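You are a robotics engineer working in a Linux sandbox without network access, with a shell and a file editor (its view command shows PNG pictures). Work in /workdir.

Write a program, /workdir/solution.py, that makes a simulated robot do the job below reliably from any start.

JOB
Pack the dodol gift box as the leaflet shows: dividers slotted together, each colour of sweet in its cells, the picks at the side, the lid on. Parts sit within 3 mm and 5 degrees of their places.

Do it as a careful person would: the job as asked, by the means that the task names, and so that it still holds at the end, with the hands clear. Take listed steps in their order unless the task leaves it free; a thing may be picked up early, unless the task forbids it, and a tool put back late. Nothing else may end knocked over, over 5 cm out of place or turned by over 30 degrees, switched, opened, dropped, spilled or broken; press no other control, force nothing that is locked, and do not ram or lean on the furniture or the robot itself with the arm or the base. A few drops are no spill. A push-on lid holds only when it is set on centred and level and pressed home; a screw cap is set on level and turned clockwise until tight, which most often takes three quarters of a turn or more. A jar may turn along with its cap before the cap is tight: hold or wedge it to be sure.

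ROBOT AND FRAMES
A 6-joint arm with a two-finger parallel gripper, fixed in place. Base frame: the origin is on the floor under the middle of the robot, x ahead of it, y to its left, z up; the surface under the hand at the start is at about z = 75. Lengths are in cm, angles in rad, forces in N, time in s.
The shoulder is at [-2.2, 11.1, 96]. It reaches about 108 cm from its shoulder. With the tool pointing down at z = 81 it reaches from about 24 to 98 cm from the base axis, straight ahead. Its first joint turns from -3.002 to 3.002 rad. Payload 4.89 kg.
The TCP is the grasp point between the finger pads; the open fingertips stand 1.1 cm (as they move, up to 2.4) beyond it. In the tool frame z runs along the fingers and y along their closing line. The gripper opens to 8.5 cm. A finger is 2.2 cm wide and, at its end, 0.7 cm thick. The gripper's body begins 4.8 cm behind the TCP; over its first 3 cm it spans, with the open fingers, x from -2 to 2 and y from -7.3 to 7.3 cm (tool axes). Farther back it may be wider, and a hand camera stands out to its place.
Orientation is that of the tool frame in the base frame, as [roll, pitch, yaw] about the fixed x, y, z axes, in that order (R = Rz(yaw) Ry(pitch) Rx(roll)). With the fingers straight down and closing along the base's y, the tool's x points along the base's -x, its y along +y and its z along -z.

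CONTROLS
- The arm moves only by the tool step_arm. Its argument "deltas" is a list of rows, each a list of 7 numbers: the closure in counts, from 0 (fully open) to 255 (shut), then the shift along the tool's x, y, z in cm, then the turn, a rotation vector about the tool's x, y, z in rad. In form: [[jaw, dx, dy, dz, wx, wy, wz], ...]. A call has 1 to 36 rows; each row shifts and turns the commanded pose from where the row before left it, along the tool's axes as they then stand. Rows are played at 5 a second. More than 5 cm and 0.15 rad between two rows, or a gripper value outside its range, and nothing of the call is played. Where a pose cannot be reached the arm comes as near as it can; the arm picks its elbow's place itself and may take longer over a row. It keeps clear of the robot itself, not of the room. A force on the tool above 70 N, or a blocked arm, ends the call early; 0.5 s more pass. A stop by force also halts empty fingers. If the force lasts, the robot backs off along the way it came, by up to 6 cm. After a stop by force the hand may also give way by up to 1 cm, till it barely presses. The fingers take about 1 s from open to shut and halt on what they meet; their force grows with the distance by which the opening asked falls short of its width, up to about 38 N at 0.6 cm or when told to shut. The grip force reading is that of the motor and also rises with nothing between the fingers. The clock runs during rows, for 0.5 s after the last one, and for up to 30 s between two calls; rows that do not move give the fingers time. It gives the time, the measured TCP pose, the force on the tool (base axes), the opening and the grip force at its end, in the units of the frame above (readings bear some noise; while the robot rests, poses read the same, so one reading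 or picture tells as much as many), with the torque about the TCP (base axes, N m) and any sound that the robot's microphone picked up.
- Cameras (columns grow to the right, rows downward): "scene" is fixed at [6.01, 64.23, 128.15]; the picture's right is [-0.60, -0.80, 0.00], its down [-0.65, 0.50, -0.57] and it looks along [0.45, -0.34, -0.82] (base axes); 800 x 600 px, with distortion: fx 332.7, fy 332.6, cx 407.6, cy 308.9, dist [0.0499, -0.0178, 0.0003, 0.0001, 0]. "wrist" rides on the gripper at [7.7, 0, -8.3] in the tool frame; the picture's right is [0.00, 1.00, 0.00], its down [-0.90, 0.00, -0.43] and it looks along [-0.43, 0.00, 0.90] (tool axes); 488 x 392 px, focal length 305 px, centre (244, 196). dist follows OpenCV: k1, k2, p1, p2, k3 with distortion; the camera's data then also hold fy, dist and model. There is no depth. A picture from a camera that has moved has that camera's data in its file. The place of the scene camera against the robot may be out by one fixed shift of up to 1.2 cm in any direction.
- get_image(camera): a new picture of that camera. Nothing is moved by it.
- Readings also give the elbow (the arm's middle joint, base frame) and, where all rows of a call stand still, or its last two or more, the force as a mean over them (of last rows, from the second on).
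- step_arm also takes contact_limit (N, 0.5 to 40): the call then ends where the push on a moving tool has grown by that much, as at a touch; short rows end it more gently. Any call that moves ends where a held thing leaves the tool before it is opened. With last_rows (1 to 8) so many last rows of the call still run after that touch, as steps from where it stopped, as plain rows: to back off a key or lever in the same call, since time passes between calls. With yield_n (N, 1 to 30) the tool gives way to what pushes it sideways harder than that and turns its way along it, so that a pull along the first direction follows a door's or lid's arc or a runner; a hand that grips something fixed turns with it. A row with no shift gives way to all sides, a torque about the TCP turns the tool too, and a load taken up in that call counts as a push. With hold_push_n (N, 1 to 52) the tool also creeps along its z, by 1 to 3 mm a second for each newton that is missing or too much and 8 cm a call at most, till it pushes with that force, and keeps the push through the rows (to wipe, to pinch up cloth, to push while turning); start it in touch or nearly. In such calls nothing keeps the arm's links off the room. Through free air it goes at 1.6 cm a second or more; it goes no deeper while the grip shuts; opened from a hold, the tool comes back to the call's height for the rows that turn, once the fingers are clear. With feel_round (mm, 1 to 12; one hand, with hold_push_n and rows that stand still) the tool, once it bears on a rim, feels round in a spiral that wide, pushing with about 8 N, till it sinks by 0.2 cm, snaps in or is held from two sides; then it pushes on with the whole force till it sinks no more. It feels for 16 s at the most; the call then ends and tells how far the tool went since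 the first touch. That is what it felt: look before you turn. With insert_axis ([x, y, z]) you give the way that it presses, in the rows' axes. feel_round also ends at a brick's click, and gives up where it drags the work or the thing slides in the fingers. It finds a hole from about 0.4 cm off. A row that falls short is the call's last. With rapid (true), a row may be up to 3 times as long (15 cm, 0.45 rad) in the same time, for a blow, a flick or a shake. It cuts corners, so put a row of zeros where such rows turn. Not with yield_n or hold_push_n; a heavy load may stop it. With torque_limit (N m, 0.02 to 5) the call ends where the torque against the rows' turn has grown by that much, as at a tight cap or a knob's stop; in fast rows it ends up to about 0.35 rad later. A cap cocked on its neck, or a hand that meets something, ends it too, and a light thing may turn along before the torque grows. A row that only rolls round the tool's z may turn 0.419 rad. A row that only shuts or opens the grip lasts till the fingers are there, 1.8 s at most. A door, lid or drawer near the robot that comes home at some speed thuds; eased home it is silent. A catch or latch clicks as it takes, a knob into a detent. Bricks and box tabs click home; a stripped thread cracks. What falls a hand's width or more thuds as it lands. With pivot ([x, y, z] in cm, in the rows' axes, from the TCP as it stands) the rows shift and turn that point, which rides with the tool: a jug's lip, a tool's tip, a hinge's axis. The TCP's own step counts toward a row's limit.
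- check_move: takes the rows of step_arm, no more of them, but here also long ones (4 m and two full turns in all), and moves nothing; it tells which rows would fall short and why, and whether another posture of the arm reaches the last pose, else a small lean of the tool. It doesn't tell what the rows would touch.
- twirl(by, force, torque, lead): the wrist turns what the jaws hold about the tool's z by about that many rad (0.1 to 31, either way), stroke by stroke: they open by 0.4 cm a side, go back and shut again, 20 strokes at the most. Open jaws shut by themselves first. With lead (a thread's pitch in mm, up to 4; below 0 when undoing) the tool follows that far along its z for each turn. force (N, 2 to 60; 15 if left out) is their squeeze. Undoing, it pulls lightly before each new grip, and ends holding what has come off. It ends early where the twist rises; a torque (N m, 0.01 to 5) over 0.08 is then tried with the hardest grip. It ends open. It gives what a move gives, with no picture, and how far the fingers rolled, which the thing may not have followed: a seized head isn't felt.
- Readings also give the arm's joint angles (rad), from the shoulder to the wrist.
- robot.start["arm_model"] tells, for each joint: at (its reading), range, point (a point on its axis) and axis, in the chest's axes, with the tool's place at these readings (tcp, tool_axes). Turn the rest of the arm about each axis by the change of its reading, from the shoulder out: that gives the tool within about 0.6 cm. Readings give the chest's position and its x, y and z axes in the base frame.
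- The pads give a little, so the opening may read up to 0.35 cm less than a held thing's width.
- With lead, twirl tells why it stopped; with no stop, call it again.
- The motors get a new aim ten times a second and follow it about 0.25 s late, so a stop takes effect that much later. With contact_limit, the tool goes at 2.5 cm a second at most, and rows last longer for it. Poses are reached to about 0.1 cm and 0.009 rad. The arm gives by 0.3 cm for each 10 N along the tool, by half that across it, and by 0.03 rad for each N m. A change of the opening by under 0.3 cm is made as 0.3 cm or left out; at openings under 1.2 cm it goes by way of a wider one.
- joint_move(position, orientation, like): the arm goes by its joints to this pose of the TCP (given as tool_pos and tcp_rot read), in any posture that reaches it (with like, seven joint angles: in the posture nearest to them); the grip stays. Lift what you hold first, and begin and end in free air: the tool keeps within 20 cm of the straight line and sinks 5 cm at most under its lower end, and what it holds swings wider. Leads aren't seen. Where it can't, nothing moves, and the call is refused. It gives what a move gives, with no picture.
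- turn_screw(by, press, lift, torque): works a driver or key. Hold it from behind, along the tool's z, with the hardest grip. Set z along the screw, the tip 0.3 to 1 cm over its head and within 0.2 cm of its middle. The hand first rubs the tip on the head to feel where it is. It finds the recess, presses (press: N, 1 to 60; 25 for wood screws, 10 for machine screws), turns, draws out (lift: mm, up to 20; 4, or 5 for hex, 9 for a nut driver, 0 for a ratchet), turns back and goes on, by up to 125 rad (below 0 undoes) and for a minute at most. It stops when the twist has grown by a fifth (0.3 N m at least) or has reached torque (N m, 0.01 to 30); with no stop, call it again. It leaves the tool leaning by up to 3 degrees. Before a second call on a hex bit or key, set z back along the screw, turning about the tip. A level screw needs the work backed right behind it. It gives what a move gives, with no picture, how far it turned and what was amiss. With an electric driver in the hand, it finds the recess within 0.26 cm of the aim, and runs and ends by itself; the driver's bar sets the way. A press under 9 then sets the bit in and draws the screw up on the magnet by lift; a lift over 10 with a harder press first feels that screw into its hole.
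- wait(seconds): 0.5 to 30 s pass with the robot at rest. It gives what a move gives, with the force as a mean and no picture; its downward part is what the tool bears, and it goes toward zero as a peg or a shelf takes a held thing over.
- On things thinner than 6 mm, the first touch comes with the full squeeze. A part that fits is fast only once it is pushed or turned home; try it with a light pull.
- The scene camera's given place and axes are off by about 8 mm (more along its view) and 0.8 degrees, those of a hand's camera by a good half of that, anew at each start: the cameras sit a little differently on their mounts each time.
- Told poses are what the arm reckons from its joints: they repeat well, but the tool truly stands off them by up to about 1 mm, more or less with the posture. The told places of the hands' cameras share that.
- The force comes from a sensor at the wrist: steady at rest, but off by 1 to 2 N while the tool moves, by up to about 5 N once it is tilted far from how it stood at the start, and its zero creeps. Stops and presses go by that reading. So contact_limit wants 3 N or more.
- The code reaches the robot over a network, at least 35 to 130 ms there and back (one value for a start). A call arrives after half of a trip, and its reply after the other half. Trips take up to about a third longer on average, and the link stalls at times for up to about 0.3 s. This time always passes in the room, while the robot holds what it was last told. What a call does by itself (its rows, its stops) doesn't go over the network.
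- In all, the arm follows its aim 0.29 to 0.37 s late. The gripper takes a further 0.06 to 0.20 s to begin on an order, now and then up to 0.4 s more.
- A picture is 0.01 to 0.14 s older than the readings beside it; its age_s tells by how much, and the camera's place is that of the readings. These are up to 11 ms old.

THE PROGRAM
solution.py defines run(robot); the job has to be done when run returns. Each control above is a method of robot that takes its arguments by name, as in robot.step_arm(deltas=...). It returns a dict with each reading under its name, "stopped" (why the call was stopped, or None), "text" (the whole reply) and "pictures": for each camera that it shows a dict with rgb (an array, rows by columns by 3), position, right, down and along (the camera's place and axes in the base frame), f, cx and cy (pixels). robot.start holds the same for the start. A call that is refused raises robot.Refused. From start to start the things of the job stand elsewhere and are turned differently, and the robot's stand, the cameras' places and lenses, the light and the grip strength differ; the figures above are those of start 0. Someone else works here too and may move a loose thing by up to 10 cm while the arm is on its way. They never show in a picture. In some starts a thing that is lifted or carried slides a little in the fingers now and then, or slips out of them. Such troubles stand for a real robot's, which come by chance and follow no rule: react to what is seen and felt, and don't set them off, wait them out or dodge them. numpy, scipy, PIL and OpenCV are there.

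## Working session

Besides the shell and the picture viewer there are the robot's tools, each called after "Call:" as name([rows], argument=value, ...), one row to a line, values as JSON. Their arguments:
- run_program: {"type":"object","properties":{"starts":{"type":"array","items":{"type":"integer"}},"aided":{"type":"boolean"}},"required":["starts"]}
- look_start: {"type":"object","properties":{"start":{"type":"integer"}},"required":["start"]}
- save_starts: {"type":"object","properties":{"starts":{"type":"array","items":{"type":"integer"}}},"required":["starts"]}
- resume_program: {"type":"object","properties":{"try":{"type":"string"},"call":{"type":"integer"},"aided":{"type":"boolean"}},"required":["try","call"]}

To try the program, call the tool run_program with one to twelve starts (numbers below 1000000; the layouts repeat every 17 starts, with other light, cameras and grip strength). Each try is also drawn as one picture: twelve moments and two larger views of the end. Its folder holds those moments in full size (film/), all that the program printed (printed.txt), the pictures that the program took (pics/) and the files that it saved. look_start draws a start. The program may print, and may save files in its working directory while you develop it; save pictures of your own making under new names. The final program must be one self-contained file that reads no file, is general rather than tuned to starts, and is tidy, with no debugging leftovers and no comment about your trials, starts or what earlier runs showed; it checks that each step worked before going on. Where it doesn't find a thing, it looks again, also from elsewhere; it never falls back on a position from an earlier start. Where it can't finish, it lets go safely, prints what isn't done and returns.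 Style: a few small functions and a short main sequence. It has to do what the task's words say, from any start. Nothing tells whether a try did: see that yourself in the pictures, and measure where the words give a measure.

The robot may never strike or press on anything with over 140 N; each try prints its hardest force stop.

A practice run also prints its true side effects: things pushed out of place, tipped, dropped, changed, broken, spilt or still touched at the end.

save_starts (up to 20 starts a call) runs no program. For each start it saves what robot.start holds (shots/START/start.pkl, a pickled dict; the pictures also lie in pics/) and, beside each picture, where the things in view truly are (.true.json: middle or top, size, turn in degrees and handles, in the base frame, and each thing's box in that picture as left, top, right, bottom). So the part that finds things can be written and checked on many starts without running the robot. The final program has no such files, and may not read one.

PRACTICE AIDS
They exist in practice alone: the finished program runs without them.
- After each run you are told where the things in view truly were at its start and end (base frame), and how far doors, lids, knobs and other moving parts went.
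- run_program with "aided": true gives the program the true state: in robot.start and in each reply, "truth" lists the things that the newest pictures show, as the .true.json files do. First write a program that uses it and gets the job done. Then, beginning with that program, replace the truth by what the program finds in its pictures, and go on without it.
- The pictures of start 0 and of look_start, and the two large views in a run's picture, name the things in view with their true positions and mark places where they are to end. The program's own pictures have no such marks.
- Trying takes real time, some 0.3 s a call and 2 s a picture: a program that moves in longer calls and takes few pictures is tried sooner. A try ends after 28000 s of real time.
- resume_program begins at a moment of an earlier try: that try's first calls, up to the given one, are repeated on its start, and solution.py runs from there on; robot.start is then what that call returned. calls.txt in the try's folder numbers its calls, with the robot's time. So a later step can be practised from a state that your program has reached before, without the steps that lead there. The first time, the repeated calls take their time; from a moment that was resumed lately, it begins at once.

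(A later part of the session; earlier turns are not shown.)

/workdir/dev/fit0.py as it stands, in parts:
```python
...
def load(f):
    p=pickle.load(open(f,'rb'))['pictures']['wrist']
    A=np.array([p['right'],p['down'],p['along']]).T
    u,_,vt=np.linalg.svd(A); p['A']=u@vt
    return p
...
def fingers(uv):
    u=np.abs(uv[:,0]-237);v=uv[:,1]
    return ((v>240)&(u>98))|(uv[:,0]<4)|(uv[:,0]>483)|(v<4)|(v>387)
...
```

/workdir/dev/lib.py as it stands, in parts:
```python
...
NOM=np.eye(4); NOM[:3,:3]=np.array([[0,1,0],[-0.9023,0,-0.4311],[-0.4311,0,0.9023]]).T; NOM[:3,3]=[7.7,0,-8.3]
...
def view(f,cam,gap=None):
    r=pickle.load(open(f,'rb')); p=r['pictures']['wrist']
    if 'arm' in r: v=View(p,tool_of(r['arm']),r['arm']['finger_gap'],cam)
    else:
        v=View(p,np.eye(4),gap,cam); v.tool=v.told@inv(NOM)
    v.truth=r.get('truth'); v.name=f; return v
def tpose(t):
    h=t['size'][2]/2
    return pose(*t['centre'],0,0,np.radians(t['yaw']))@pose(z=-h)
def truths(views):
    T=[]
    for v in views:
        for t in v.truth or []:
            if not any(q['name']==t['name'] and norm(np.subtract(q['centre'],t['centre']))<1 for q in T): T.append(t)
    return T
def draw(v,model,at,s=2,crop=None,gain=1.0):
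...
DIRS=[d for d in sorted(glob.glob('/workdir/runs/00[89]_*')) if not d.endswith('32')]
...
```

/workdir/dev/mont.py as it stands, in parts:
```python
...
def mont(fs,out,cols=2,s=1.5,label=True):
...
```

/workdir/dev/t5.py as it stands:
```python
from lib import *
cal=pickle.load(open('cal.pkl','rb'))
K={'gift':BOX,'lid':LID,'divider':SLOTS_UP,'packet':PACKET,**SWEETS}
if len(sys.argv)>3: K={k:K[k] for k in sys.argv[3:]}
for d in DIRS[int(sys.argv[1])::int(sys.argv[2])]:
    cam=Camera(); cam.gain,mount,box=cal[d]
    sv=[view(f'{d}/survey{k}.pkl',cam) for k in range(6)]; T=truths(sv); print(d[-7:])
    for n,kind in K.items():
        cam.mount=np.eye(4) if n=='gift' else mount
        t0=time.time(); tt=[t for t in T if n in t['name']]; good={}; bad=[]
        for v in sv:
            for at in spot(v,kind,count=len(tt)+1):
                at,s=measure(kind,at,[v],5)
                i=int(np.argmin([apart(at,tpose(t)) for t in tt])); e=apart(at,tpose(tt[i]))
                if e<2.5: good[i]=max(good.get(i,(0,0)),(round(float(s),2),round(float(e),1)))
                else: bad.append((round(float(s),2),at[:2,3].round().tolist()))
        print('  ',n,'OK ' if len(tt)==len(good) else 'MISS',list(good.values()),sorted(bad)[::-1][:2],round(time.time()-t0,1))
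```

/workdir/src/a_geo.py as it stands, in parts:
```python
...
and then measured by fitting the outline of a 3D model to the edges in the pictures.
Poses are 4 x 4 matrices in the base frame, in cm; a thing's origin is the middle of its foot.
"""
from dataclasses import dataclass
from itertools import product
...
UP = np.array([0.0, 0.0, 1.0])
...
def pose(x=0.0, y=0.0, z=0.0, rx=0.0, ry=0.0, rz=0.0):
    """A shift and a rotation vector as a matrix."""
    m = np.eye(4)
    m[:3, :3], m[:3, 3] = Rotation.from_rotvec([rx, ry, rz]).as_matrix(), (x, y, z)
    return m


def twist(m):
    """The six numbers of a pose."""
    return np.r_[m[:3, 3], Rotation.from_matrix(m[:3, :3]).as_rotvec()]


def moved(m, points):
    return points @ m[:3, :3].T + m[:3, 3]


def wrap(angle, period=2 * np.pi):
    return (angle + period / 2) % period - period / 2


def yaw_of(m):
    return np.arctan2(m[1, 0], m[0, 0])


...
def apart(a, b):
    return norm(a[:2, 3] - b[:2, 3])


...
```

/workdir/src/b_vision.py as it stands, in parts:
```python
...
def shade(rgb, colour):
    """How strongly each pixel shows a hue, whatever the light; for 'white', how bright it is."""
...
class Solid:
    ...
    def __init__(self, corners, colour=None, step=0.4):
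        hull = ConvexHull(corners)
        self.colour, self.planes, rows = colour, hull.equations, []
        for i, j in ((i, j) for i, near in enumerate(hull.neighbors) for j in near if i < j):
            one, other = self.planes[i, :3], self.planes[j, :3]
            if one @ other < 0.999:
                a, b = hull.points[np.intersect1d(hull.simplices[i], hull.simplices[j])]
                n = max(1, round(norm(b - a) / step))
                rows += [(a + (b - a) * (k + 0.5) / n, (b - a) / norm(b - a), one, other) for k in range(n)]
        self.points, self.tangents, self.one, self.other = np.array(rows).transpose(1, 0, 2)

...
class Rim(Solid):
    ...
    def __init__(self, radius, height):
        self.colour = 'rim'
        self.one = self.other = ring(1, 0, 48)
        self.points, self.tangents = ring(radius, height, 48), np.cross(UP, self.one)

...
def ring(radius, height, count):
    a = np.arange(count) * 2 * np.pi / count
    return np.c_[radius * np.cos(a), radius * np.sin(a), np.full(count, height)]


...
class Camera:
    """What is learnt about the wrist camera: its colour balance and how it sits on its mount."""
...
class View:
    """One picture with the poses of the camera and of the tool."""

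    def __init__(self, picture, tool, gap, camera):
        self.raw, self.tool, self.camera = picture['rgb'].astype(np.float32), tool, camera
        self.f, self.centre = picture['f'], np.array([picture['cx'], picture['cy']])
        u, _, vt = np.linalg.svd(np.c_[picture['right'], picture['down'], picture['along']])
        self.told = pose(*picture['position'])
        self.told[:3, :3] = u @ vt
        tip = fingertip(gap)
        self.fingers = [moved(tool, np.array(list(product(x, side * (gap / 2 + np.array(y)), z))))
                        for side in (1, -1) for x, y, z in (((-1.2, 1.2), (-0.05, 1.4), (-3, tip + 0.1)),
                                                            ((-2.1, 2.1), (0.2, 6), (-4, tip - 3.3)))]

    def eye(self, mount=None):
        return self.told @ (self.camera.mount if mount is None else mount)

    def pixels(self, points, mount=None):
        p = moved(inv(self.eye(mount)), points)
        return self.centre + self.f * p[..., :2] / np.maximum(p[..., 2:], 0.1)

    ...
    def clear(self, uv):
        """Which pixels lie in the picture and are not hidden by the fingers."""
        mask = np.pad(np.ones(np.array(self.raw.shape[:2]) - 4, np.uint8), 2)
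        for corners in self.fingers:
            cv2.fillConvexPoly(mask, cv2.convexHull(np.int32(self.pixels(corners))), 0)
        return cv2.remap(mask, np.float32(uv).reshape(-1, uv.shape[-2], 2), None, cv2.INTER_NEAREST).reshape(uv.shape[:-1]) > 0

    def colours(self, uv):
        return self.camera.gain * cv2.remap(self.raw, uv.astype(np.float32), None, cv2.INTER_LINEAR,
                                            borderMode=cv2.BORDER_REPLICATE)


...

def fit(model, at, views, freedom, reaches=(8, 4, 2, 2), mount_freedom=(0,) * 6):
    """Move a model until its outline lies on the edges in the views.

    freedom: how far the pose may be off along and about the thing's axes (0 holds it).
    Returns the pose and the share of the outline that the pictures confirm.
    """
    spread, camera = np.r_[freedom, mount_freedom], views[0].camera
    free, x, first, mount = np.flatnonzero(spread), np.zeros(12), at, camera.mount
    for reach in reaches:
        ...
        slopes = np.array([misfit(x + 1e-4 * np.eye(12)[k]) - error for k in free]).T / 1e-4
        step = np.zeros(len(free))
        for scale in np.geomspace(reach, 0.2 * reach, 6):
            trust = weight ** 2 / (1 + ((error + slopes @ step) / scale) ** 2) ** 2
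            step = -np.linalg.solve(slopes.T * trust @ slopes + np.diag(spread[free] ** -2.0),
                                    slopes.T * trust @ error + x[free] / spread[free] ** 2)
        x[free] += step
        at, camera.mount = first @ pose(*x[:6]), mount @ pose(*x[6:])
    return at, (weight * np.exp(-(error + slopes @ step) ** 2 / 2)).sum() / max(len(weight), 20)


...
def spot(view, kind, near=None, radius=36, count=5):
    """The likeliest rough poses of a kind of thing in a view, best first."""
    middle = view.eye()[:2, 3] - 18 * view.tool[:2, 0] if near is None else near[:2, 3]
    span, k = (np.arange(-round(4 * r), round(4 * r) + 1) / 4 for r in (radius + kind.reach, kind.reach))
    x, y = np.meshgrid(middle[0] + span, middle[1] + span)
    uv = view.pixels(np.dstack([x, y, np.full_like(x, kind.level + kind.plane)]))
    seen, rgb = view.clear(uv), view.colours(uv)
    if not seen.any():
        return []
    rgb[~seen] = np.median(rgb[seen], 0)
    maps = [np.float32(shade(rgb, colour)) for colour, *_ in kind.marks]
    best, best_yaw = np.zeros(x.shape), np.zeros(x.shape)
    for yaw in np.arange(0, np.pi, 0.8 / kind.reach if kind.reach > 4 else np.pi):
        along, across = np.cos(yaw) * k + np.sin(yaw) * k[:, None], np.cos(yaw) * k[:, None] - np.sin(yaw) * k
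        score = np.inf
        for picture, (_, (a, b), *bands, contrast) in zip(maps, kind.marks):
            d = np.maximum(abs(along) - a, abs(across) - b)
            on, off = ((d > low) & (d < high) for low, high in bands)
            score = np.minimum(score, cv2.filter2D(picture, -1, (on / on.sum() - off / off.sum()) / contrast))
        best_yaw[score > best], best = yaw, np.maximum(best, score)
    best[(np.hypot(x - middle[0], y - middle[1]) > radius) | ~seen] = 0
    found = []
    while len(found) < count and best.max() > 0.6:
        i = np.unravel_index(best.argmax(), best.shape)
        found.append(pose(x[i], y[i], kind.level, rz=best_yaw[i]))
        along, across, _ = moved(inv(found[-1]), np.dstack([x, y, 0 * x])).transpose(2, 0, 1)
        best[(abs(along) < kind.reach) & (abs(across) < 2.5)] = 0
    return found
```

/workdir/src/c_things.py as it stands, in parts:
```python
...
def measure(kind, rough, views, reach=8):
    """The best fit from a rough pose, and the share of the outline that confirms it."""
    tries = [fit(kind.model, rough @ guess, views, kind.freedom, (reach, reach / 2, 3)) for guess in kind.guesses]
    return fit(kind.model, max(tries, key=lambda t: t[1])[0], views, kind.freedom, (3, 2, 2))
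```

```bash
cd /workdir && grep -E "==|gift|lid|packet" layouts.txt | cut -c1-110
```

```text
== 0 [40.59, 42.01, 99.45] [3.14, 0.0, -3.14] [  6.01  64.23 128.15] [ 0.453  -0.3442 -0.8224] 332.7 [ 0.0499 
    red gift box           [61.3, 11.0, 77.0] [19.9, 17.4, 4.0] -87.0 0 
    bamboo pick packet     [37.3, -1.8, 75.8] [13.0, 1.6, 1.6] -132.0 0 
    window lid             [66.7, -15.0, 77.9] [20.7, 18.2, 4.3] -90.0 0 
== 1 [26.03, 57.22, 106.14] [-3.142, 0.0, -3.142] [ 40.48  64.   144.05] [ 0.2174 -0.4458 -0.8683] 370.1 [ 0.0
    red gift box           [60.8, 13.2, 77.0] [19.9, 17.4, 4.0] -173.0 0 
    bamboo pick packet     [42.9, -4.9, 76.2] [13.0, 1.6, 1.6] 97.0 9 
    window lid             [64.4, -17.7, 77.9] [20.7, 18.2, 4.3] -101.0 0 
== 2 [52.39, 19.92, 108.42] [3.142, 0.0, 3.141] [  6.6   49.06 128.74] [ 0.7135 -0.418  -0.5623] 416.4 [ 0.049
    red gift box           [68.0, 15.9, 77.0] [19.9, 17.4, 4.0] 4.0 0 
    bamboo pick packet     [45.4, -10.4, 75.8] [13.0, 1.6, 1.6] 67.0 0 
    window lid             [80.0, -16.2, 77.9] [20.7, 18.2, 4.3] -90.0 0 
== 3 [52.03, 33.18, 109.24] [3.142, 0.002, -3.142] [  6.12  63.41 128.87] [ 0.4974 -0.7075 -0.5021] 344.0 [ 0.
    red gift box           [75.8, 5.9, 77.0] [19.9, 17.4, 4.0] 180.0 0 
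    bamboo pick packet     [51.0, -7.7, 76.2] [13.0, 1.6, 1.6] -67.0 7 
    window lid             [74.6, -21.1, 77.9] [20.7, 18.2, 4.3] -91.0 0 
== 4 [59.72, 2.03, 102.74] [3.142, 0.0, -3.14] [ 41.13  49.3  128.19] [ 0.5026 -0.3119 -0.8063] 339.9 [ 0.0499
    red gift box           [72.7, 26.4, 77.0] [19.9, 17.4, 4.0] 27.0 0 
    bamboo pick packet     [51.3, -2.4, 76.3] [13.0, 1.6, 1.6] 121.0 8 
    window lid             [78.5, -10.1, 77.8] [20.7, 18.2, 4.3] 159.0 3 
== 5 [57.42, 26.87, 101.93] [-3.142, 0.0, -3.141] [ 23.21  63.89 128.47] [ 0.5406 -0.4933 -0.6814] 414.1 [ 0.0
    red gift box           [53.3, 20.2, 77.0] [19.9, 17.4, 4.0] 117.0 0 
    bamboo pick packet     [40.9, -3.8, 76.3] [13.0, 1.6, 1.6] 126.0 6 
    window lid             [65.3, -11.9, 77.9] [20.7, 18.2, 4.3] -91.0 0 
== 6 [12.12, 41.66, 100.14] [-3.141, 0.0, -3.142] [ 39.74  64.24 143.9 ] [-0.1158 -0.3356 -0.9349] 311.3 [ 0.0
    red gift box           [74.3, 27.0, 77.0] [19.9, 17.4, 4.0] -103.0 0 
    bamboo pick packet     [40.7, 5.0, 75.8] [13.0, 1.6, 1.6] -174.0 0 
    window lid             [75.0, -1.2, 77.9] [20.7, 18.2, 4.3] -90.0 0 
== 7 [33.88, 45.82, 108.62] [3.141, 0.0, -3.142] [  6.84  64.15 129.04] [ 0.8198 -0.38   -0.4283] 380.2 [ 0.04
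    red gift box           [70.4, 28.9, 77.0] [19.9, 17.4, 4.0] -85.0 0 
    bamboo pick packet     [47.5, 4.8, 75.8] [13.0, 1.6, 1.6] -126.0 0 
    window lid             [76.3, 0.9, 77.9] [20.7, 18.2, 4.3] -94.0 0 
== 8 [56.91, 23.82, 104.77] [-3.138, 0.003, -3.137] [ 23.39  49.18 128.43] [ 0.6152 -0.3679 -0.6973] 368.6 [ 0
    red gift box           [67.4, 19.1, 77.0] [19.9, 17.4, 4.0] 158.0 0 
    bamboo pick packet     [43.2, -4.2, 76.3] [13.0, 1.6, 1.6] 171.0 4 
    window lid             [74.3, -16.6, 77.8] [20.7, 18.2, 4.3] 94.0 3 
== 9 [62.03, -11.8, 104.0] [-3.141, 0.0, -3.141] [ 41.05  49.08 128.24] [ 0.4698 -0.4074 -0.7831] 303.6 [ 0.04
    red gift box           [63.8, 13.7, 77.0] [19.9, 17.4, 4.0] -93.0 0 
    bamboo pick packet     [42.6, -2.9, 76.4] [13.0, 1.6, 1.6] 117.0 9 
    window lid             [65.0, -16.2, 77.9] [20.7, 18.2, 4.3] -90.0 0 
== 10 [34.36, 37.81, 109.97] [-3.142, 0.0, 3.141] [ 40.5   48.86 128.13] [ 0.222  -0.5078 -0.8324] 368.6 [ 0.0
    red gift box           [66.9, 11.8, 77.0] [19.9, 17.4, 4.0] 13.0 0 
    bamboo pick packet     [56.3, -32.5, 76.6] [13.0, 1.6, 1.6] -79.0 0 
    window lid             [71.0, -22.4, 77.9] [20.7, 18.2, 4.3] -92.0 0 
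== 11 [45.68, -12.71, 101.33] [3.14, 0.0, 3.14] [ 41.07  49.21 128.18] [ 0.4744 -0.3519 -0.8069] 310.1 [ 0.049
    red gift box           [59.0, 12.2, 77.0] [19.9, 17.4, 4.0] 77.0 0 
    bamboo pick packet     [38.0, -1.9, 75.8] [13.0, 1.6, 1.6] 38.0 0 
    window lid             [65.0, -16.2, 77.9] [20.7, 18.2, 4.3] -90.0 0 
== 12 [12.96, 42.83, 109.86] [-3.141, 0.0, -3.14] [ 22.37  63.65 128.24] [ 0.1649 -0.6016 -0.7816] 360.6 [ 0.0
    red gift box           [60.8, 22.0, 77.0] [19.9, 17.4, 4.0] -11.0 0 
    bamboo pick packet     [40.7, -9.9, 76.3] [13.0, 1.6, 1.6] -145.0 5 
    window lid             [65.0, -6.5, 77.9] [20.7, 18.2, 4.3] -85.0 0 
== 13 [55.89, -4.25, 109.83] [-3.142, 0.0, 3.141] [ 23.01  48.87 144.34] [ 0.4496 -0.5027 -0.7383] 383.6 [ 0.0
    red gift box           [59.5, 15.7, 77.0] [19.9, 17.4, 4.0] -6.0 0 
    bamboo pick packet     [44.2, -4.6, 76.5] [13.0, 1.6, 1.6] 113.0 13 
    window lid             [66.2, -11.9, 77.9] [20.7, 18.2, 4.3] -87.0 0 
== 14 [55.64, 32.34, 101.75] [-3.141, 0.0, 3.14] [ 22.59  49.38 143.92] [ 0.2599 -0.2746 -0.9258] 335.4 [ 0.04
    red gift box           [59.4, 17.9, 77.0] [19.9, 17.4, 4.0] -167.0 0 
    bamboo pick packet     [46.7, -9.1, 76.6] [13.0, 1.6, 1.6] -92.0 0 
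    window lid             [65.8, -9.8, 77.9] [20.7, 18.2, 4.3] -92.0 0 
== 15 [55.89, -4.09, 106.18] [3.141, 0.0, 3.141] [ 40.38  48.93 144.07] [ 0.1695 -0.4792 -0.8612] 343.8 [ 0.04
== 16 [40.14, 42.43, 105.13] [-3.141, 0.0, -3.141] [ 41.19  63.97 144.4 ] [ 0.5311 -0.4601 -0.7115] 359.2 [ 0.
    red gift box           [74.6, 12.3, 77.0] [19.9, 17.4, 4.0] 10.0 0 
    bamboo pick packet     [58.9, -29.1, 75.8] [13.0, 1.6, 1.6] 95.0 0 
    window lid             [81.3, -15.5, 77.9] [20.7, 18.2, 4.3] 1.0 0 
```

```bash
cd /workdir/dev && cat mont.py && rm -f ../v.png && cat > t8.py <<'E'
from lib import *
cam=Camera(); d='../runs/007_start0'
ims=[]
for n,g in (('dhi0',.3),('dmid0',.3),('dmid2',.3),('slo_green1',3.8),('sout_purple2',3.8),('lhi',.6),('llo',.6),('lin',.6),('lout',2.8)):
    v=view(f'{d}/{n}.pkl',cam,g); ims.append(draw(v,None,None,1))
mont(ims,'../v.png',3,1.0)
E
python3 t8.py
```

```text
import sys,cv2,pickle,numpy as np
def load(f):
    if f.endswith('.pkl'):
        r=pickle.load(open(f,'rb')); p=list(r['pictures'].values())[0]; return p['rgb'][...,::-1].copy()
    return cv2.imread(f)
def mont(fs,out,cols=2,s=1.5,label=True):
    ims=[load(f) if isinstance(f,str) else f for f in fs]
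    ims=[cv2.resize(i,None,fx=s,fy=s,interpolation=cv2.INTER_CUBIC) for i in ims]
    h=max(i.shape[0] for i in ims);w=max(i.shape[1] for i in ims)
    rows=(len(ims)+cols-1)//cols
    M=np.zeros((rows*h,cols*w,3),np.uint8)
    for k,i in enumerate(ims):
        if label and isinstance(fs[k],str): cv2.putText(i,fs[k].split('/')[-1][:-4],(5,18),0,0.6,(0,255,255),2)
        M[k//cols*h:k//cols*h+i.shape[0],k%cols*w:k%cols*w+i.shape[1]]=i
    cv2.imwrite(out,M)
if __name__=='__main__':
    mont(sys.argv[4:],sys.argv[1],int(sys.argv[2]),float(sys.argv[3]))
```

View /workdir/v.png

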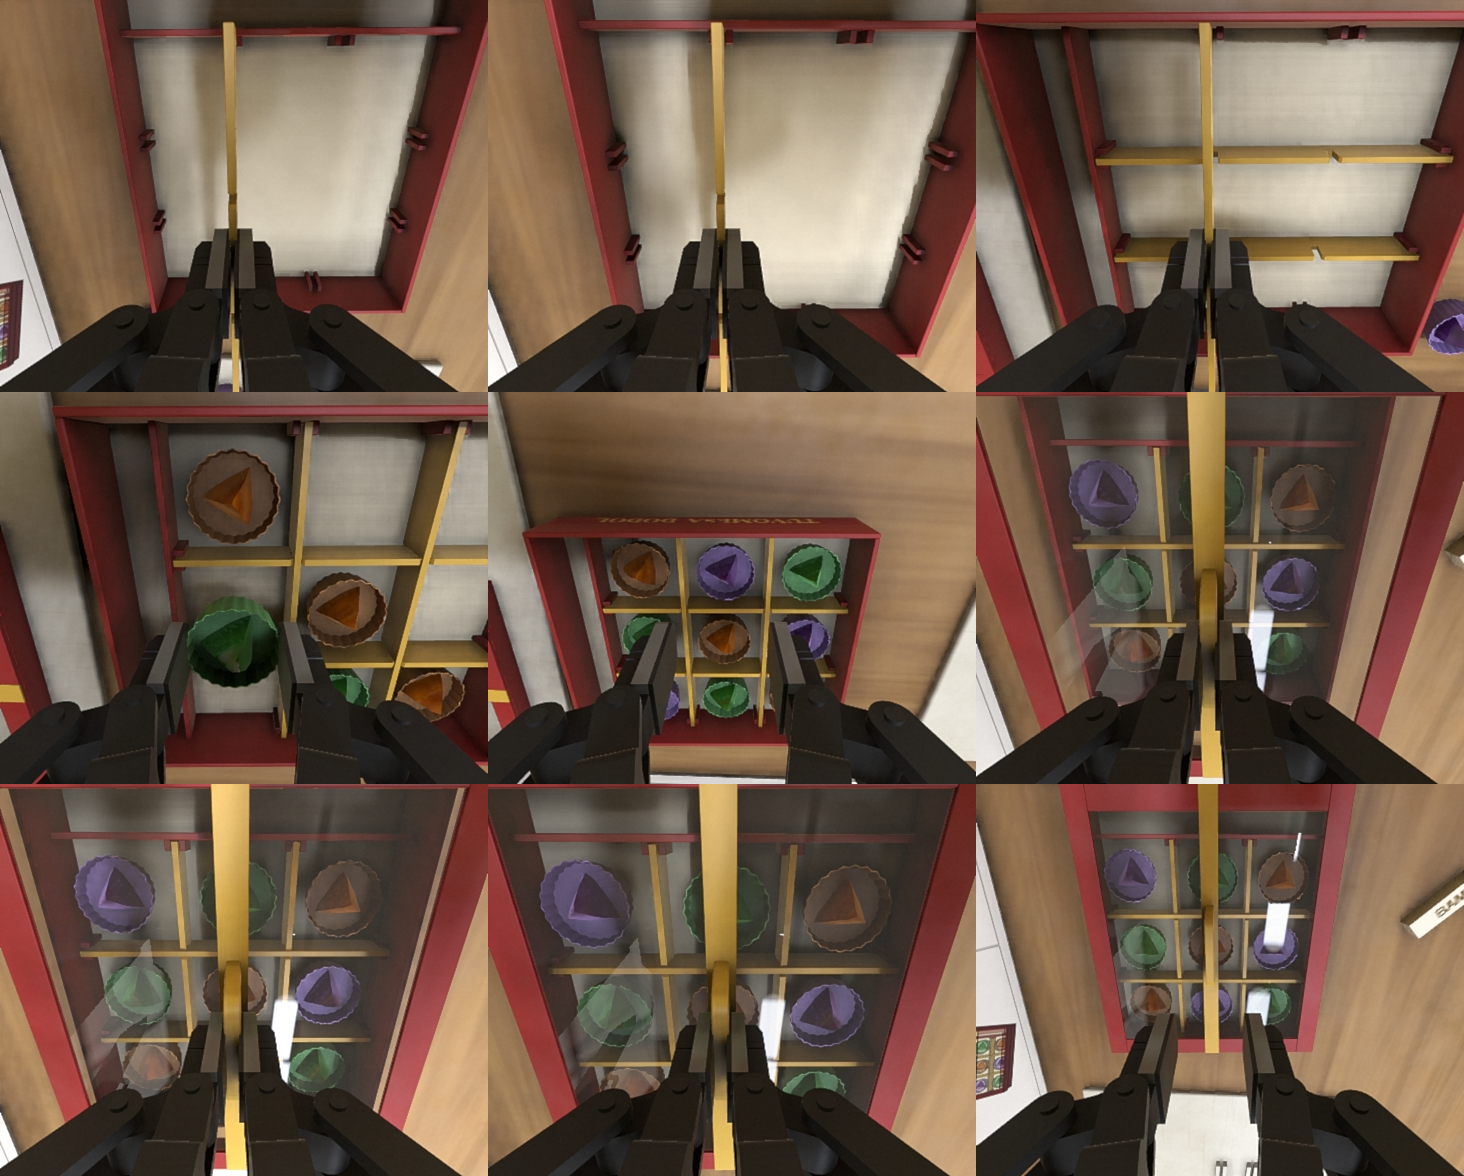

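```bash
cd /workdir && python3 - <<'E'
import re
p='src/a_geo.py'; s=open(p).read()
s=s.replace('''Poses are 4 x 4 matrices in the base frame, in cm; a thing's origin is the middle of its foot.
"""
from dataclasses''','''Poses are 4 x 4 matrices in the base frame, in cm. A thing's origin is the middle of its foot.
The hand's frame is the tool's frame turned over: z up, the camera on the side of -x.
"""
from copy import copy
from dataclasses''')
s=s[:s.index('\n\nFLIP =')]+'''

def bearing(m):
    """The direction in which a place lies from the robot."""
    return np.arctan2(m[1, 3], m[0, 3])


def swing(m):
    """How far a pose is turned from facing away from the robot."""
    return wrap(yaw_of(m) - bearing(m))
'''
open(p,'w').write(s)
p='src/b_vision.py'; s=open(p).read()
s=s.replace('''        self.colour, self.planes, rows = colour, hull.equations, []''','''        self.colour, self.corners, self.planes, rows = colour, hull.points, hull.equations, []''')
s=s.replace('''        self.points, self.tangents = ring(radius, height, 48), np.cross(UP, self.one)''','''        self.points = self.corners = ring(radius, height, 48)
        self.tangents = np.cross(UP, self.one)''')
s=s.replace('''of the camera and of the tool."""

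    def __init__(self, picture, tool, gap, camera):
        self.raw, self.tool, self.camera = picture['rgb'].astype(np.float32), tool, camera''','''of the camera and of the hand."""

    def __init__(self, picture, hand, gap, camera):
        self.raw, self.hand, self.camera = picture['rgb'].astype(np.float32), hand, camera''')
s=s.replace('''        self.fingers = [moved(tool, np.array(list(product(x, side * (gap / 2 + np.array(y)), z))))
                        for side in (1, -1) for x, y, z in (((-1.2, 1.2), (-0.05, 1.4), (-3, tip + 0.1)),
                                                            ((-2.1, 2.1), (0.2, 6), (-4, tip - 3.3)))]
''','''        self.hidden = [moved(hand, np.array(list(product(x, side * (gap / 2 + np.array(y)), z))))
                       for side in (1, -1) for x, y, z in (((-1.2, 1.2), (-0.05, 1.4), (-tip - 0.1, 3)),
                                                           ((-2.1, 2.1), (0.2, 6), (3.3 - tip, 4)))]

    def behind(self, model, at):
        """This view without what a thing hides."""
        view = copy(self)
        view.hidden = self.hidden + [moved(at, solid.corners) for solid in model]
        return view
''')
s=s.replace('for corners in self.fingers:','for corners in self.hidden:').replace('are not hidden by the fingers.','are not hidden by the fingers or by what they hold.')
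s=s.replace('''view.eye()[:2, 3] - 18 * view.tool[:2, 0]''','''view.eye()[:2, 3] + 18 * view.hand[:2, 0]''')
s=s.replace('''    return at, (weight * np.exp(-(error + slopes @ step) ** 2 / 2)).sum() / max(len(weight), 20)
''','''    return at, share(weight * np.exp(-(error + slopes @ step) ** 2 / 2), np.vstack([s[3] for s in seen]))
''')
s=s.replace('''def fit(model''','''def share(confirmed, normals):
    """How much of an outline is confirmed; short edges count nearly as much as long ones."""
    sector = np.int32(np.round(np.arctan2(*normals.T) * 4 / np.pi)) % 8
    weight = 1 / (np.bincount(sector)[sector] + 5)
    return confirmed @ weight / max(weight.sum(), 1.5)


def fit(model''')
open(p,'w').write(s)
p='dev/lib.py'; s=open(p).read()
s=s.replace("return m\ndef view","return m@pose(ry=np.pi)\ndef view").replace("v.tool=v.told@inv(NOM)","v=View(p,v.told@inv(NOM)@pose(ry=np.pi),gap,cam)")
open(p,'w').write(s)
E
cd dev && (OMP_NUM_THREADS=1 python3 t5.py 0 2 > o1.txt & OMP_NUM_THREADS=1 python3 t5.py 1 2 > o2.txt; wait); cat o1.txt o2.txt | grep -v -E "^_?s?tart" | sort -k1,1 -s | cut -c1-170
```

```text
   brown OK  [(0.62, 0.5), (0.72, 0.3), (0.68, 0.2)] [(0.33, [62.0, -27.0]), (0.32, [67.0, -8.0])] 2.3
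   brown OK  [(0.7, 0.1), (0.68, 0.1), (0.69, 0.3)] [(0.41, [65.0, -3.0]), (0.39, [65.0, -21.0])] 2.3
   brown OK  [(0.65, 0.2), (0.71, 0.2), (0.74, 0.3)] [(0.39, [80.0, -7.0]), (0.38, [80.0, -25.0])] 3.4
   brown OK  [(0.64, 0.5), (0.67, 0.4), (0.66, 0.5)] [(0.36, [75.0, 8.0]), (0.34, [75.0, -10.0])] 2.9
   brown OK  [(0.68, 0.4), (0.75, 0.4), (0.7, 0.9)] [(0.38, [65.0, -7.0]), (0.34, [65.0, -26.0])] 2.8
   brown OK  [(0.75, 0.1), (0.66, 0.5), (0.65, 0.5)] [(0.37, [65.0, -6.0]), (0.35, [65.0, -7.0])] 2.8
   brown OK  [(0.75, 0.1), (0.79, 0.3), (0.7, 0.3)] [(0.43, [66.0, -21.0]), (0.37, [67.0, -11.0])] 3.0
   brown OK  [(0.7, 0.4), (0.72, 0.5), (0.7, 0.1)] [(0.36, [72.0, -16.0]), (0.35, [72.0, -16.0])] 2.6
   brown OK  [(0.75, 0.1), (0.73, 0.1), (0.74, 0.2)] [(0.4, [71.0, -7.0]), (0.37, [69.0, -7.0])] 3.0
   brown OK  [(0.64, 0.6), (0.64, 0.7), (0.66, 0.4)] [(0.38, [74.0, -7.0]), (0.37, [74.0, -8.0])] 2.9
   brown OK  [(0.65, 0.3), (0.67, 0.4), (0.68, 0.4)] [(0.39, [75.0, -12.0]), (0.38, [75.0, -13.0])] 3.4
   brown OK  [(0.72, 0.4), (0.73, 0.5), (0.73, 0.3)] [(0.44, [76.0, -8.0]), (0.43, [77.0, 10.0])] 3.6
   brown OK  [(0.67, 0.3), (0.68, 0.3), (0.66, 0.1)] [(0.4, [72.0, -12.0]), (0.39, [71.0, -13.0])] 3.2
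   brown OK  [(0.74, 0.1), (0.69, 0.2), (0.7, 0.7)] [(0.41, [65.0, -5.0]), (0.37, [64.0, 2.0])] 2.9
   brown OK  [(0.67, 0.5), (0.65, 0.9), (0.7, 0.5)] [(0.37, [67.0, -11.0]), (0.37, [66.0, -19.0])] 2.3
   divider OK  [(0.74, 0.2), (0.94, 0.3), (0.79, 0.1), (0.75, 0.1)] [(0.55, [65.0, -20.0]), (0.54, [64.0, -20.0])] 3.0
   divider OK  [(0.7, 0.2), (0.72, 0.3), (0.85, 0.2), (0.84, 0.2)] [(0.59, [65.0, -14.0]), (0.57, [66.0, -14.0])] 3.0
   divider OK  [(0.88, 0.2), (0.87, 0.2), (0.77, 0.2), (0.91, 0.2)] [(0.66, [81.0, -14.0]), (0.52, [80.0, -14.0])] 3.0
   divider OK  [(0.85, 0.6), (0.79, 0.3), (0.78, 0.4), (0.81, 0.2)] [(0.62, [69.0, 49.0]), (0.58, [76.0, 1.0])] 2.9
   divider OK  [(0.74, 2.4), (0.7, 0.3), (0.81, 0.3), (0.77, 0.2)] [(0.62, [65.0, -15.0]), (0.58, [65.0, -14.0])] 3.2
   divider OK  [(0.75, 0.2), (0.74, 0.1), (0.8, 0.2), (0.79, 0.1)] [(0.66, [65.0, -15.0]), (0.66, [55.0, 41.0])] 3.1
   divider OK  [(0.73, 0.2), (0.9, 0.2), (0.79, 0.1), (0.79, 0.1)] [(0.67, [56.0, 40.0]), (0.6, [66.0, -14.0])] 3.1
   divider OK  [(0.87, 0.3), (0.88, 0.3), (0.91, 0.1), (0.76, 0.2)] [(0.38, [31.0, 33.0]), (0.35, [61.0, 52.0])] 3.2
   divider OK  [(0.74, 0.1), (0.87, 0.1), (0.8, 0.1), (0.89, 0.1)] [(0.59, [77.0, -9.0]), (0.55, [77.0, -10.0])] 3.1
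   divider OK  [(0.82, 0.4), (0.73, 0.1), (0.82, 0.2), (0.83, 0.2)] [(0.62, [75.0, -19.0]), (0.44, [52.0, 46.0])] 3.1
   divider OK  [(0.8, 0.3), (0.83, 0.3), (0.9, 0.2), (0.78, 0.2)] [(0.59, [75.0, -24.0]), (0.51, [75.0, -16.0])] 3.1
   divider OK  [(0.87, 0.5), (0.86, 0.4), (0.82, 0.2), (0.77, 0.3)] [(0.59, [68.0, 50.0]), (0.55, [77.0, -1.0])] 3.2
   divider OK  [(0.84, 0.1), (0.72, 0.2), (0.83, 0.1), (0.73, 0.1)] [(0.58, [71.0, -25.0]), (0.44, [66.0, 83.0])] 3.1
   divider OK  [(0.81, 0.3), (0.72, 0.1), (0.86, 0.4), (0.8, 0.2)] [(0.58, [65.0, -5.0]), (0.55, [63.0, 52.0])] 3.2
   divider OK  [(0.75, 0.2), (0.7, 0.3), (0.85, 0.2), (0.85, 0.2)] [(0.59, [66.0, -8.0]), (0.59, [66.0, -13.0])] 3.0
   gift OK  [(0.79, 0.8)] [(0.33, [63.0, -16.0]), (0.32, [63.0, -18.0])] 2.2
   gift OK  [(0.76, 0.3)] [(0.61, [65.0, -12.0]), (0.42, [64.0, -12.0])] 2.2
   gift OK  [(0.75, 0.5)] [(0.43, [80.0, -16.0]), (0.39, [79.0, -16.0])] 2.2
   gift OK  [(0.56, 0.9)] [(0.29, [74.0, -1.0]), (0.29, [73.0, -1.0])] 2.2
   gift OK  [(0.69, 0.7)] [(0.53, [59.0, 15.0]), (0.36, [65.0, -17.0])] 2.3
   gift OK  [(0.7, 0.6)] [(0.65, [64.0, -16.0]), (0.57, [64.0, -16.0])] 2.2
   gift OK  [(0.78, 0.9)] [(0.61, [66.0, -13.0]), (0.42, [66.0, -11.0])] 2.3
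   gift OK  [(0.7, 0.3)] [(0.6, [79.0, -16.0]), (0.55, [80.0, -15.0])] 2.3
   gift OK  [(0.73, 0.2)] [(0.35, [78.0, -9.0]), (0.34, [78.0, -10.0])] 2.3
   gift OK  [(0.86, 0.4)] [(0.37, [74.0, -16.0]), (0.33, [76.0, -15.0])] 2.4
   gift OK  [(0.73, 0.5)] [(0.4, [73.0, -21.0]), (0.38, [73.0, -21.0])] 2.2
   gift OK  [(0.65, 0.3)] [(0.38, [77.0, -1.0]), (0.38, [69.0, 33.0])] 2.7
   gift OK  [(0.79, 0.6)] [(0.47, [71.0, -22.0]), (0.34, [71.0, -6.0])] 2.3
   gift OK  [(0.84, 0.9)] [(0.51, [64.0, -7.0]), (0.37, [66.0, -8.0])] 2.3
   gift OK  [(0.88, 0.7)] [(0.46, [66.0, -10.0]), (0.4, [65.0, -10.0])] 2.3
   green OK  [(0.67, 0.4), (0.63, 0.1), (0.55, 0.2)] [(0.48, [102.0, 28.0])] 2.2
   green OK  [(0.84, 0.1), (0.81, 0.0), (0.7, 0.1)] [(0.53, [104.0, 29.0])] 2.2
   green OK  [(0.7, 0.4), (0.7, 0.6), (0.74, 0.2)] [] 2.1
   green OK  [(0.68, 0.4), (0.68, 0.4), (0.6, 0.5)] [] 1.8
   green OK  [(0.69, 0.4), (0.65, 0.3), (0.72, 0.5)] [] 2.0
   green OK  [(0.7, 0.2), (0.69, 0.1), (0.75, 0.8)] [(0.48, [103.0, 32.0])] 2.2
   green OK  [(0.74, 0.2), (0.75, 0.1), (0.77, 0.5)] [(0.55, [104.0, 27.0])] 2.5
   green OK  [(0.71, 0.1), (0.77, 0.1), (0.8, 0.6)] [] 1.8
   green OK  [(0.69, 0.3), (0.69, 0.1), (0.72, 0.2)] [] 1.8
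   green OK  [(0.65, 0.5), (0.67, 0.5), (0.66, 0.6)] [] 2.0
   green OK  [(0.73, 0.4), (0.65, 0.3), (0.72, 0.4)] [] 1.7
   green OK  [(0.7, 0.2), (0.76, 0.4), (0.68, 0.2)] [] 1.9
   green OK  [(0.61, 0.2), (0.67, 0.2), (0.63, 0.4)] [] 1.8
   green OK  [(0.73, 0.2), (0.78, 0.2), (0.74, 0.1)] [] 1.6
   green OK  [(0.68, 0.4), (0.61, 0.3), (0.68, 0.2)] [] 1.4
   lid OK  [(0.91, 0.0)] [] 3.4
   lid OK  [(0.91, 0.0)] [] 3.4
   lid OK  [(0.92, 0.2)] [] 3.4
   lid OK  [(0.89, 0.3)] [] 3.3
   lid OK  [(0.91, 0.5)] [] 3.6
   lid OK  [(0.91, 0.0)] [] 3.5
   lid OK  [(0.91, 0.2)] [] 3.5
   lid OK  [(0.93, 0.1)] [] 3.4
   lid OK  [(0.89, 0.1)] [] 3.4
   lid OK  [(0.94, 0.1)] [] 3.6
   lid OK  [(0.91, 0.2)] [(0.45, [75.0, -13.0])] 3.5
   lid OK  [(0.88, 0.2)] [] 4.0
   lid OK  [(0.92, 0.1)] [] 3.5
   lid OK  [(0.9, 0.2)] [] 3.6
   lid OK  [(0.9, 0.4)] [] 3.5
   packet OK  [(0.99, 0.2)] [(0.53, [52.0, 11.0]), (0.42, [73.0, 56.0])] 3.4
   packet OK  [(0.97, 0.2)] [(0.56, [78.0, -0.0]), (0.45, [50.0, 29.0])] 3.3
   packet OK  [(0.99, 0.3)] [(0.73, [87.0, 50.0]), (0.62, [65.0, -28.0])] 3.3
   packet OK  [(0.97, 0.4)] [(0.59, [87.0, 13.0]), (0.51, [33.0, 4.0])] 3.4
   packet OK  [(0.98, 0.4)] [(0.66, [64.0, 4.0]), (0.57, [65.0, 4.0])] 3.4
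   packet OK  [(0.98, 0.3)] [(0.58, [61.0, 21.0]), (0.57, [57.0, -13.0])] 3.3
   packet OK  [(0.82, 1.3)] [(0.79, [78.0, -1.0]), (0.57, [79.0, -1.0])] 3.3
   packet OK  [(0.98, 0.2)] [(0.56, [82.0, 12.0]), (0.48, [55.0, 84.0])] 3.4
   packet OK  [(0.99, 0.2)] [(0.68, [79.0, 29.0]), (0.66, [89.0, 15.0])] 3.4
   packet OK  [(0.97, 0.4)] [(0.59, [58.0, 20.0]), (0.58, [83.0, 5.0])] 3.4
   packet OK  [(0.99, 0.3)] [(0.57, [88.0, -4.0]), (0.52, [67.0, 6.0])] 3.3
   packet OK  [(1.0, 0.2)] [(0.78, [89.0, 14.0]), (0.61, [68.0, -2.0])] 3.4
   packet OK  [(0.99, 0.1)] [(0.64, [75.0, 12.0]), (0.59, [66.0, 18.0])] 3.4
   packet OK  [(1.0, 0.2)] [(0.7, [78.0, 60.0]), (0.67, [79.0, 1.0])] 3.4
   packet MISS [] [(0.72, [51.0, 14.0]), (0.59, [51.0, 4.0])] 3.3
   purple OK  [(0.71, 0.2), (0.69, 0.0), (0.55, 0.6)] [] 1.9
   purple OK  [(0.73, 0.6), (0.69, 0.4), (0.69, 0.1)] [(0.5, [103.0, 13.0])] 2.0
   purple OK  [(0.74, 0.7), (0.67, 0.2), (0.65, 0.5)] [] 1.5
   purple OK  [(0.62, 0.5), (0.57, 0.5), (0.64, 0.5)] [] 2.0
   purple MISS [(0.74, 0.6), (0.67, 0.2)] [(0.51, [105.0, 26.0])] 2.0
   purple OK  [(0.72, 0.7), (0.73, 0.4), (0.73, 0.5)] [(0.48, [103.0, 16.0])] 1.8
   purple OK  [(0.88, 0.2), (0.82, 0.2), (0.73, 0.3)] [(0.57, [103.0, 12.0])] 2.2
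   purple OK  [(0.72, 0.2), (0.76, 0.4), (0.72, 0.1)] [] 2.1
   purple OK  [(0.74, 0.1), (0.78, 0.4), (0.73, 0.7)] [] 2.0
   purple OK  [(0.7, 0.2), (0.64, 0.4), (0.64, 0.5)] [] 1.6
   purple OK  [(0.68, 0.4), (0.76, 0.8), (0.63, 0.2)] [] 2.1
   purple OK  [(0.7, 0.6), (0.7, 0.6), (0.72, 0.3)] [] 2.3
   purple OK  [(0.73, 0.5), (0.68, 0.2), (0.58, 0.2)] [] 1.7
   purple OK  [(0.82, 1.0), (0.77, 0.2), (0.6, 0.1)] [(0.53, [106.0, 15.0])] 2.0
   purple OK  [(0.75, 0.4), (0.7, 0.2), (0.72, 0.7)] [(0.42, [103.0, 28.0])] 2.2
```

```bash
cd /workdir/dev && cat o1.txt o2.txt | awk '/^[^ ]/{d=$1} /MISS|0.82, 1.3/{print d,$0}' | cut -c1-150; cat > t9.py <<'E'
from lib import *
cal=pickle.load(open('cal.pkl','rb'))
ims=[]
for s,name in (a.split(':') for a in sys.argv[1:]):
    d=[d for d in DIRS if d.endswith('start'+s)][0]
    cam=Camera(); cam.gain,cam.mount,box=cal[d]
    sv=[view(f'{d}/survey{k}.pkl',cam) for k in range(6)]; T=[t for t in truths(sv) if name in t['name']]
    print(T)
    for t in T:
        if name=='purple' and t['centre'][1]>0 and not t['tilt']: continue
        for v in sv:
            if v.clear(v.pixels(np.array([t['centre']])))[0]: ims.append(draw(v,None,tpose(t),2,60))
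mont(ims,'../v.png',6,1)
E
```

```text
start26    purple MISS [(0.74, 0.6), (0.67, 0.2)] [(0.51, [105.0, 26.0])] 2.0
start30    packet OK  [(0.82, 1.3)] [(0.79, [78.0, -1.0]), (0.57, [79.0, -1.0])] 3.3
start31    packet MISS [] [(0.72, [51.0, 14.0]), (0.59, [51.0, 4.0])] 3.3
```

```bash
cd /workdir/dev && rm -f ../v.png && python3 t9.py 26:purple 30:packet 31:packet
```

```text
[{'name': 'purple yam sweet', 'centre': [67.9, 34.7, 77.3], 'size': [3.8, 3.8, 3.0], 'yaw': 104.0, 'tilt': 0, 'foot_top_z': [75.8, 78.7]}, {'name': 'purple yam sweet', 'centre': [61.9, 27.9, 76.5], 'size': [3.8, 3.8, 3.0], 'yaw': 11.0, 'tilt': 0, 'foot_top_z': [75.0, 77.9]}, {'name': 'purple yam sweet', 'centre': [45.0, -31.0, 76.9], 'size': [3.8, 3.8, 3.0], 'yaw': 168.0, 'tilt': 18, 'foot_top_z': [74.8, 79.0]}]
[{'name': 'bamboo pick packet', 'centre': [44.2, -4.6, 76.5], 'size': [13.0, 1.6, 1.6], 'yaw': 113.0, 'tilt': 13, 'foot_top_z': [75.0, 77.9]}]
[{'name': 'bamboo pick packet', 'centre': [46.7, -9.1, 76.6], 'size': [13.0, 1.6, 1.6], 'yaw': -92.0, 'tilt': 0, 'foot_top_z': [75.8, 77.4]}]
```

View /workdir/v.png

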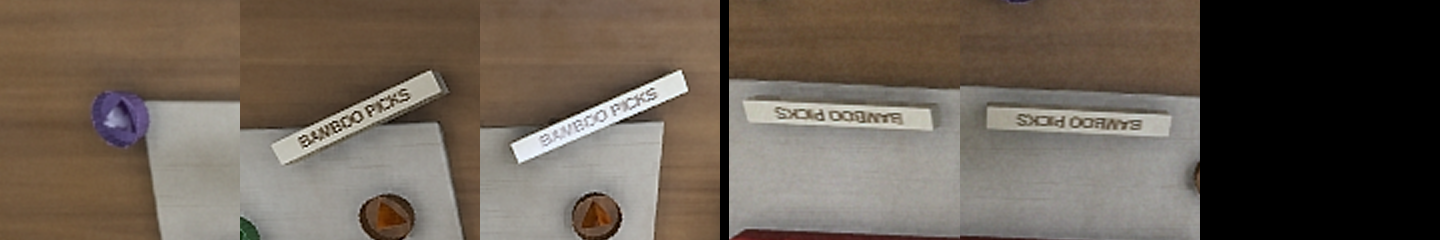

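```bash
cd /workdir/dev && cat > t10.py <<'E'
from lib import *
cal=pickle.load(open('cal.pkl','rb'))
rows={}
for d in DIRS:
    cam=Camera(); cam.gain,cam.mount,box=cal[d]
    sv=[view(f'{d}/survey{k}.pkl',cam) for k in range(6)]; T=truths(sv)
    for t in T:
        if 'sweet' in t['name']:
            c=t['name'].split()[0]
            for v in sv:
                g=np.arange(-3,3.1,.25); x,y=np.meshgrid(g,g); r=np.hypot(x,y)
                uv=v.pixels(np.dstack([x+t['centre'][0],y+t['centre'][1],0*x+t['centre'][2]]))
                if not v.clear(uv).all(): continue
                f=shade(v.colours(uv),c); off=f[(r>2.2)&(r<2.9)].mean()
                rows.setdefault(c,[]).append([f[r<k].mean()-off for k in (0.6,0.9,1.2,1.6)])
        if 'packet' in t['name'] and t['centre'][2]>76.55:
            at=tpose(t)
            for v in sv+[view(f'{d}/pka.pkl',cam),view(f'{d}/pkb.pkl',cam)]:
                P=[[[x,0,1.6] for x in (-5.8,-5.4,5.4,5.8)],[[x,y,1.6] for x in (-3,0,3) for y in (-2,2)],[[x,0,1.6] for x in np.arange(-4,4,.1)]]
                uv=[v.pixels(moved(at,np.array(p))) for p in P]
                if v.clear(uv[0]).all(): print(d[-7:],v.name[-11:],*[np.log(v.colours(u[None])[0]+8).mean(0).round(2) for u in uv])
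for c in rows: print(c,np.percentile(rows[c],[0,2,10,50],axis=0).T.round(2).tolist())
E
python3 t10.py
```

```text
start27 survey2.pkl [5.34 5.33 5.27] [4.88 4.8  4.7 ] [5.1  5.05 4.95]
start27 survey3.pkl [5.22 5.18 5.08] [4.74 4.65 4.54] [4.93 4.85 4.7 ]
start27 t27/pka.pkl [5.17 5.13 5.03] [4.61 4.49 4.31] [4.78 4.68 4.5 ]
start27 t27/pkb.pkl [5.14 5.09 4.98] [4.69 4.61 4.5 ] [4.74 4.63 4.42]
start31 survey1.pkl [5.33 5.32 5.26] [4.97 4.95 4.91] [5.15 5.11 5.01]
start31 survey2.pkl [5.21 5.19 5.12] [4.89 4.87 4.83] [4.95 4.89 4.77]
start31 t31/pka.pkl [5.33 5.33 5.29] [4.79 4.69 4.59] [5.01 4.96 4.91]
start31 t31/pkb.pkl [5.24 5.23 5.15] [4.82 4.78 4.71] [4.82 4.72 4.55]
brown [[0.5, 0.56, 0.63, 0.9], [0.5, 0.53, 0.64, 0.82], [0.46, 0.51, 0.56, 0.67], [0.35, 0.37, 0.4, 0.5]]
green [[0.54, 0.59, 0.65, 0.78], [0.54, 0.58, 0.62, 0.73], [0.49, 0.53, 0.56, 0.62], [0.38, 0.42, 0.46, 0.5]]
purple [[0.14, 0.45, 0.53, 0.67], [0.17, 0.44, 0.51, 0.62], [0.22, 0.41, 0.46, 0.53], [0.25, 0.33, 0.37, 0.42]]
```

```bash
cd /workdir/dev && cat > t11.py <<'E'
from lib import *
cal=pickle.load(open('cal.pkl','rb'))
d=[d for d in DIRS if d.endswith('start31')][0]
cam=Camera(); cam.gain,cam.mount,box=cal[d]
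ims=[]
for n in ('survey1','survey2','pka','pkb'):
    v=view(f'{d}/{n}.pkl',cam)
    for at in spot(v,PACKET,count=5):
        a,s=measure(PACKET,at,[v],5); print(n,twist(at),twist(a),round(s,2))
        if apart(a,pose(46.7,-9.1))<4: ims.append(draw(v,PACKET.model,a,3,80))
mont(ims,'../v.png',4,0.8)
E
rm -f ../v.png; python3 t11.py
```

```text
survey1 [51.307  3.388 75.4    0.     0.     0.   ] [51.449  3.662 75.448 -0.002 -0.027 -0.046] 0.59
survey1 [45.307 -6.862 75.4    0.     0.     1.5  ] [45.102 -6.701 75.383 -0.025  0.02   1.511] 0.36
survey1 [63.557 39.388 75.4    0.     0.     0.   ] [63.275 39.256 75.302  0.002 -0.04  -0.037] 0.4
survey1 [58.057 -6.612 75.4    0.     0.     1.5  ] [57.803 -6.347 75.307 -0.037  0.034  1.493] 0.58
survey1 [49.807  0.138 75.4    0.     0.     3.   ] [49.818  0.345 75.355 -0.02   0.008  2.998] 0.35
survey2 [51.557 13.686 75.4    0.     0.     1.8  ] [51.195 14.171 75.814  0.01  -0.029  1.801] 0.72
survey2 [45.807 -6.314 75.4    0.     0.     1.5  ] [45.617 -6.62  75.593 -0.011 -0.003  1.519] 0.44
survey2 [ 45.307 -15.064  75.4     0.      0.      1.5  ] [ 45.108 -15.823  75.811  -0.006  -0.002   1.52 ] 0.61
survey2 [60.807  9.936 75.4    0.     0.     0.   ] [61.117 10.553 75.891 -0.007 -0.078  0.178] 0.64
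survey2 [53.557 -0.564 75.4    0.     0.     1.9  ] [53.521 -0.231 75.662 -0.033  0.018  1.951] 0.31
pka [46.862 -7.057 75.4    0.     0.     1.5  ] [46.798 -7.059 75.383 -0.007  0.007  1.521] 0.54
pka [47.862  0.943 75.4    0.     0.     0.8  ] [48.017  0.794 75.207  0.001 -0.018  0.815] 0.18
pka [43.862  3.943 75.4    0.     0.     2.6  ] [43.95   3.673 75.221 -0.084  0.017  2.646] 0.33
pka [ 58.362 -11.307  75.4     0.      0.      1.5  ] [ 57.929 -11.312  75.504   0.     -0.002   1.522] 0.43
pka [42.862  1.443 75.4    0.     0.     0.   ] [42.666  1.842 75.805 -0.     0.008 -0.03 ] 0.43
pkb [46.811 -9.406 75.4    0.     0.     1.5  ] [46.613 -9.081 75.794  0.006  0.054  1.507] 0.94
pkb [66.561 -8.656 75.4    0.     0.     1.6  ] [66.959 -8.195 74.732  0.098  0.071  1.582] 0.49
pkb [50.311  3.094 75.4    0.     0.     0.5  ] [50.435  3.285 75.26  -0.007  0.005  0.534] 0.21
pkb [50.061 -1.656 75.4    0.     0.     0.8  ] [50.137 -1.612 75.414 -0.001  0.002  0.805] 0.18
pkb [ 49.311 -12.406  75.4     0.      0.      0.   ] [ 49.02  -12.234  75.476   0.005  -0.003  -0.008] 0.29
```

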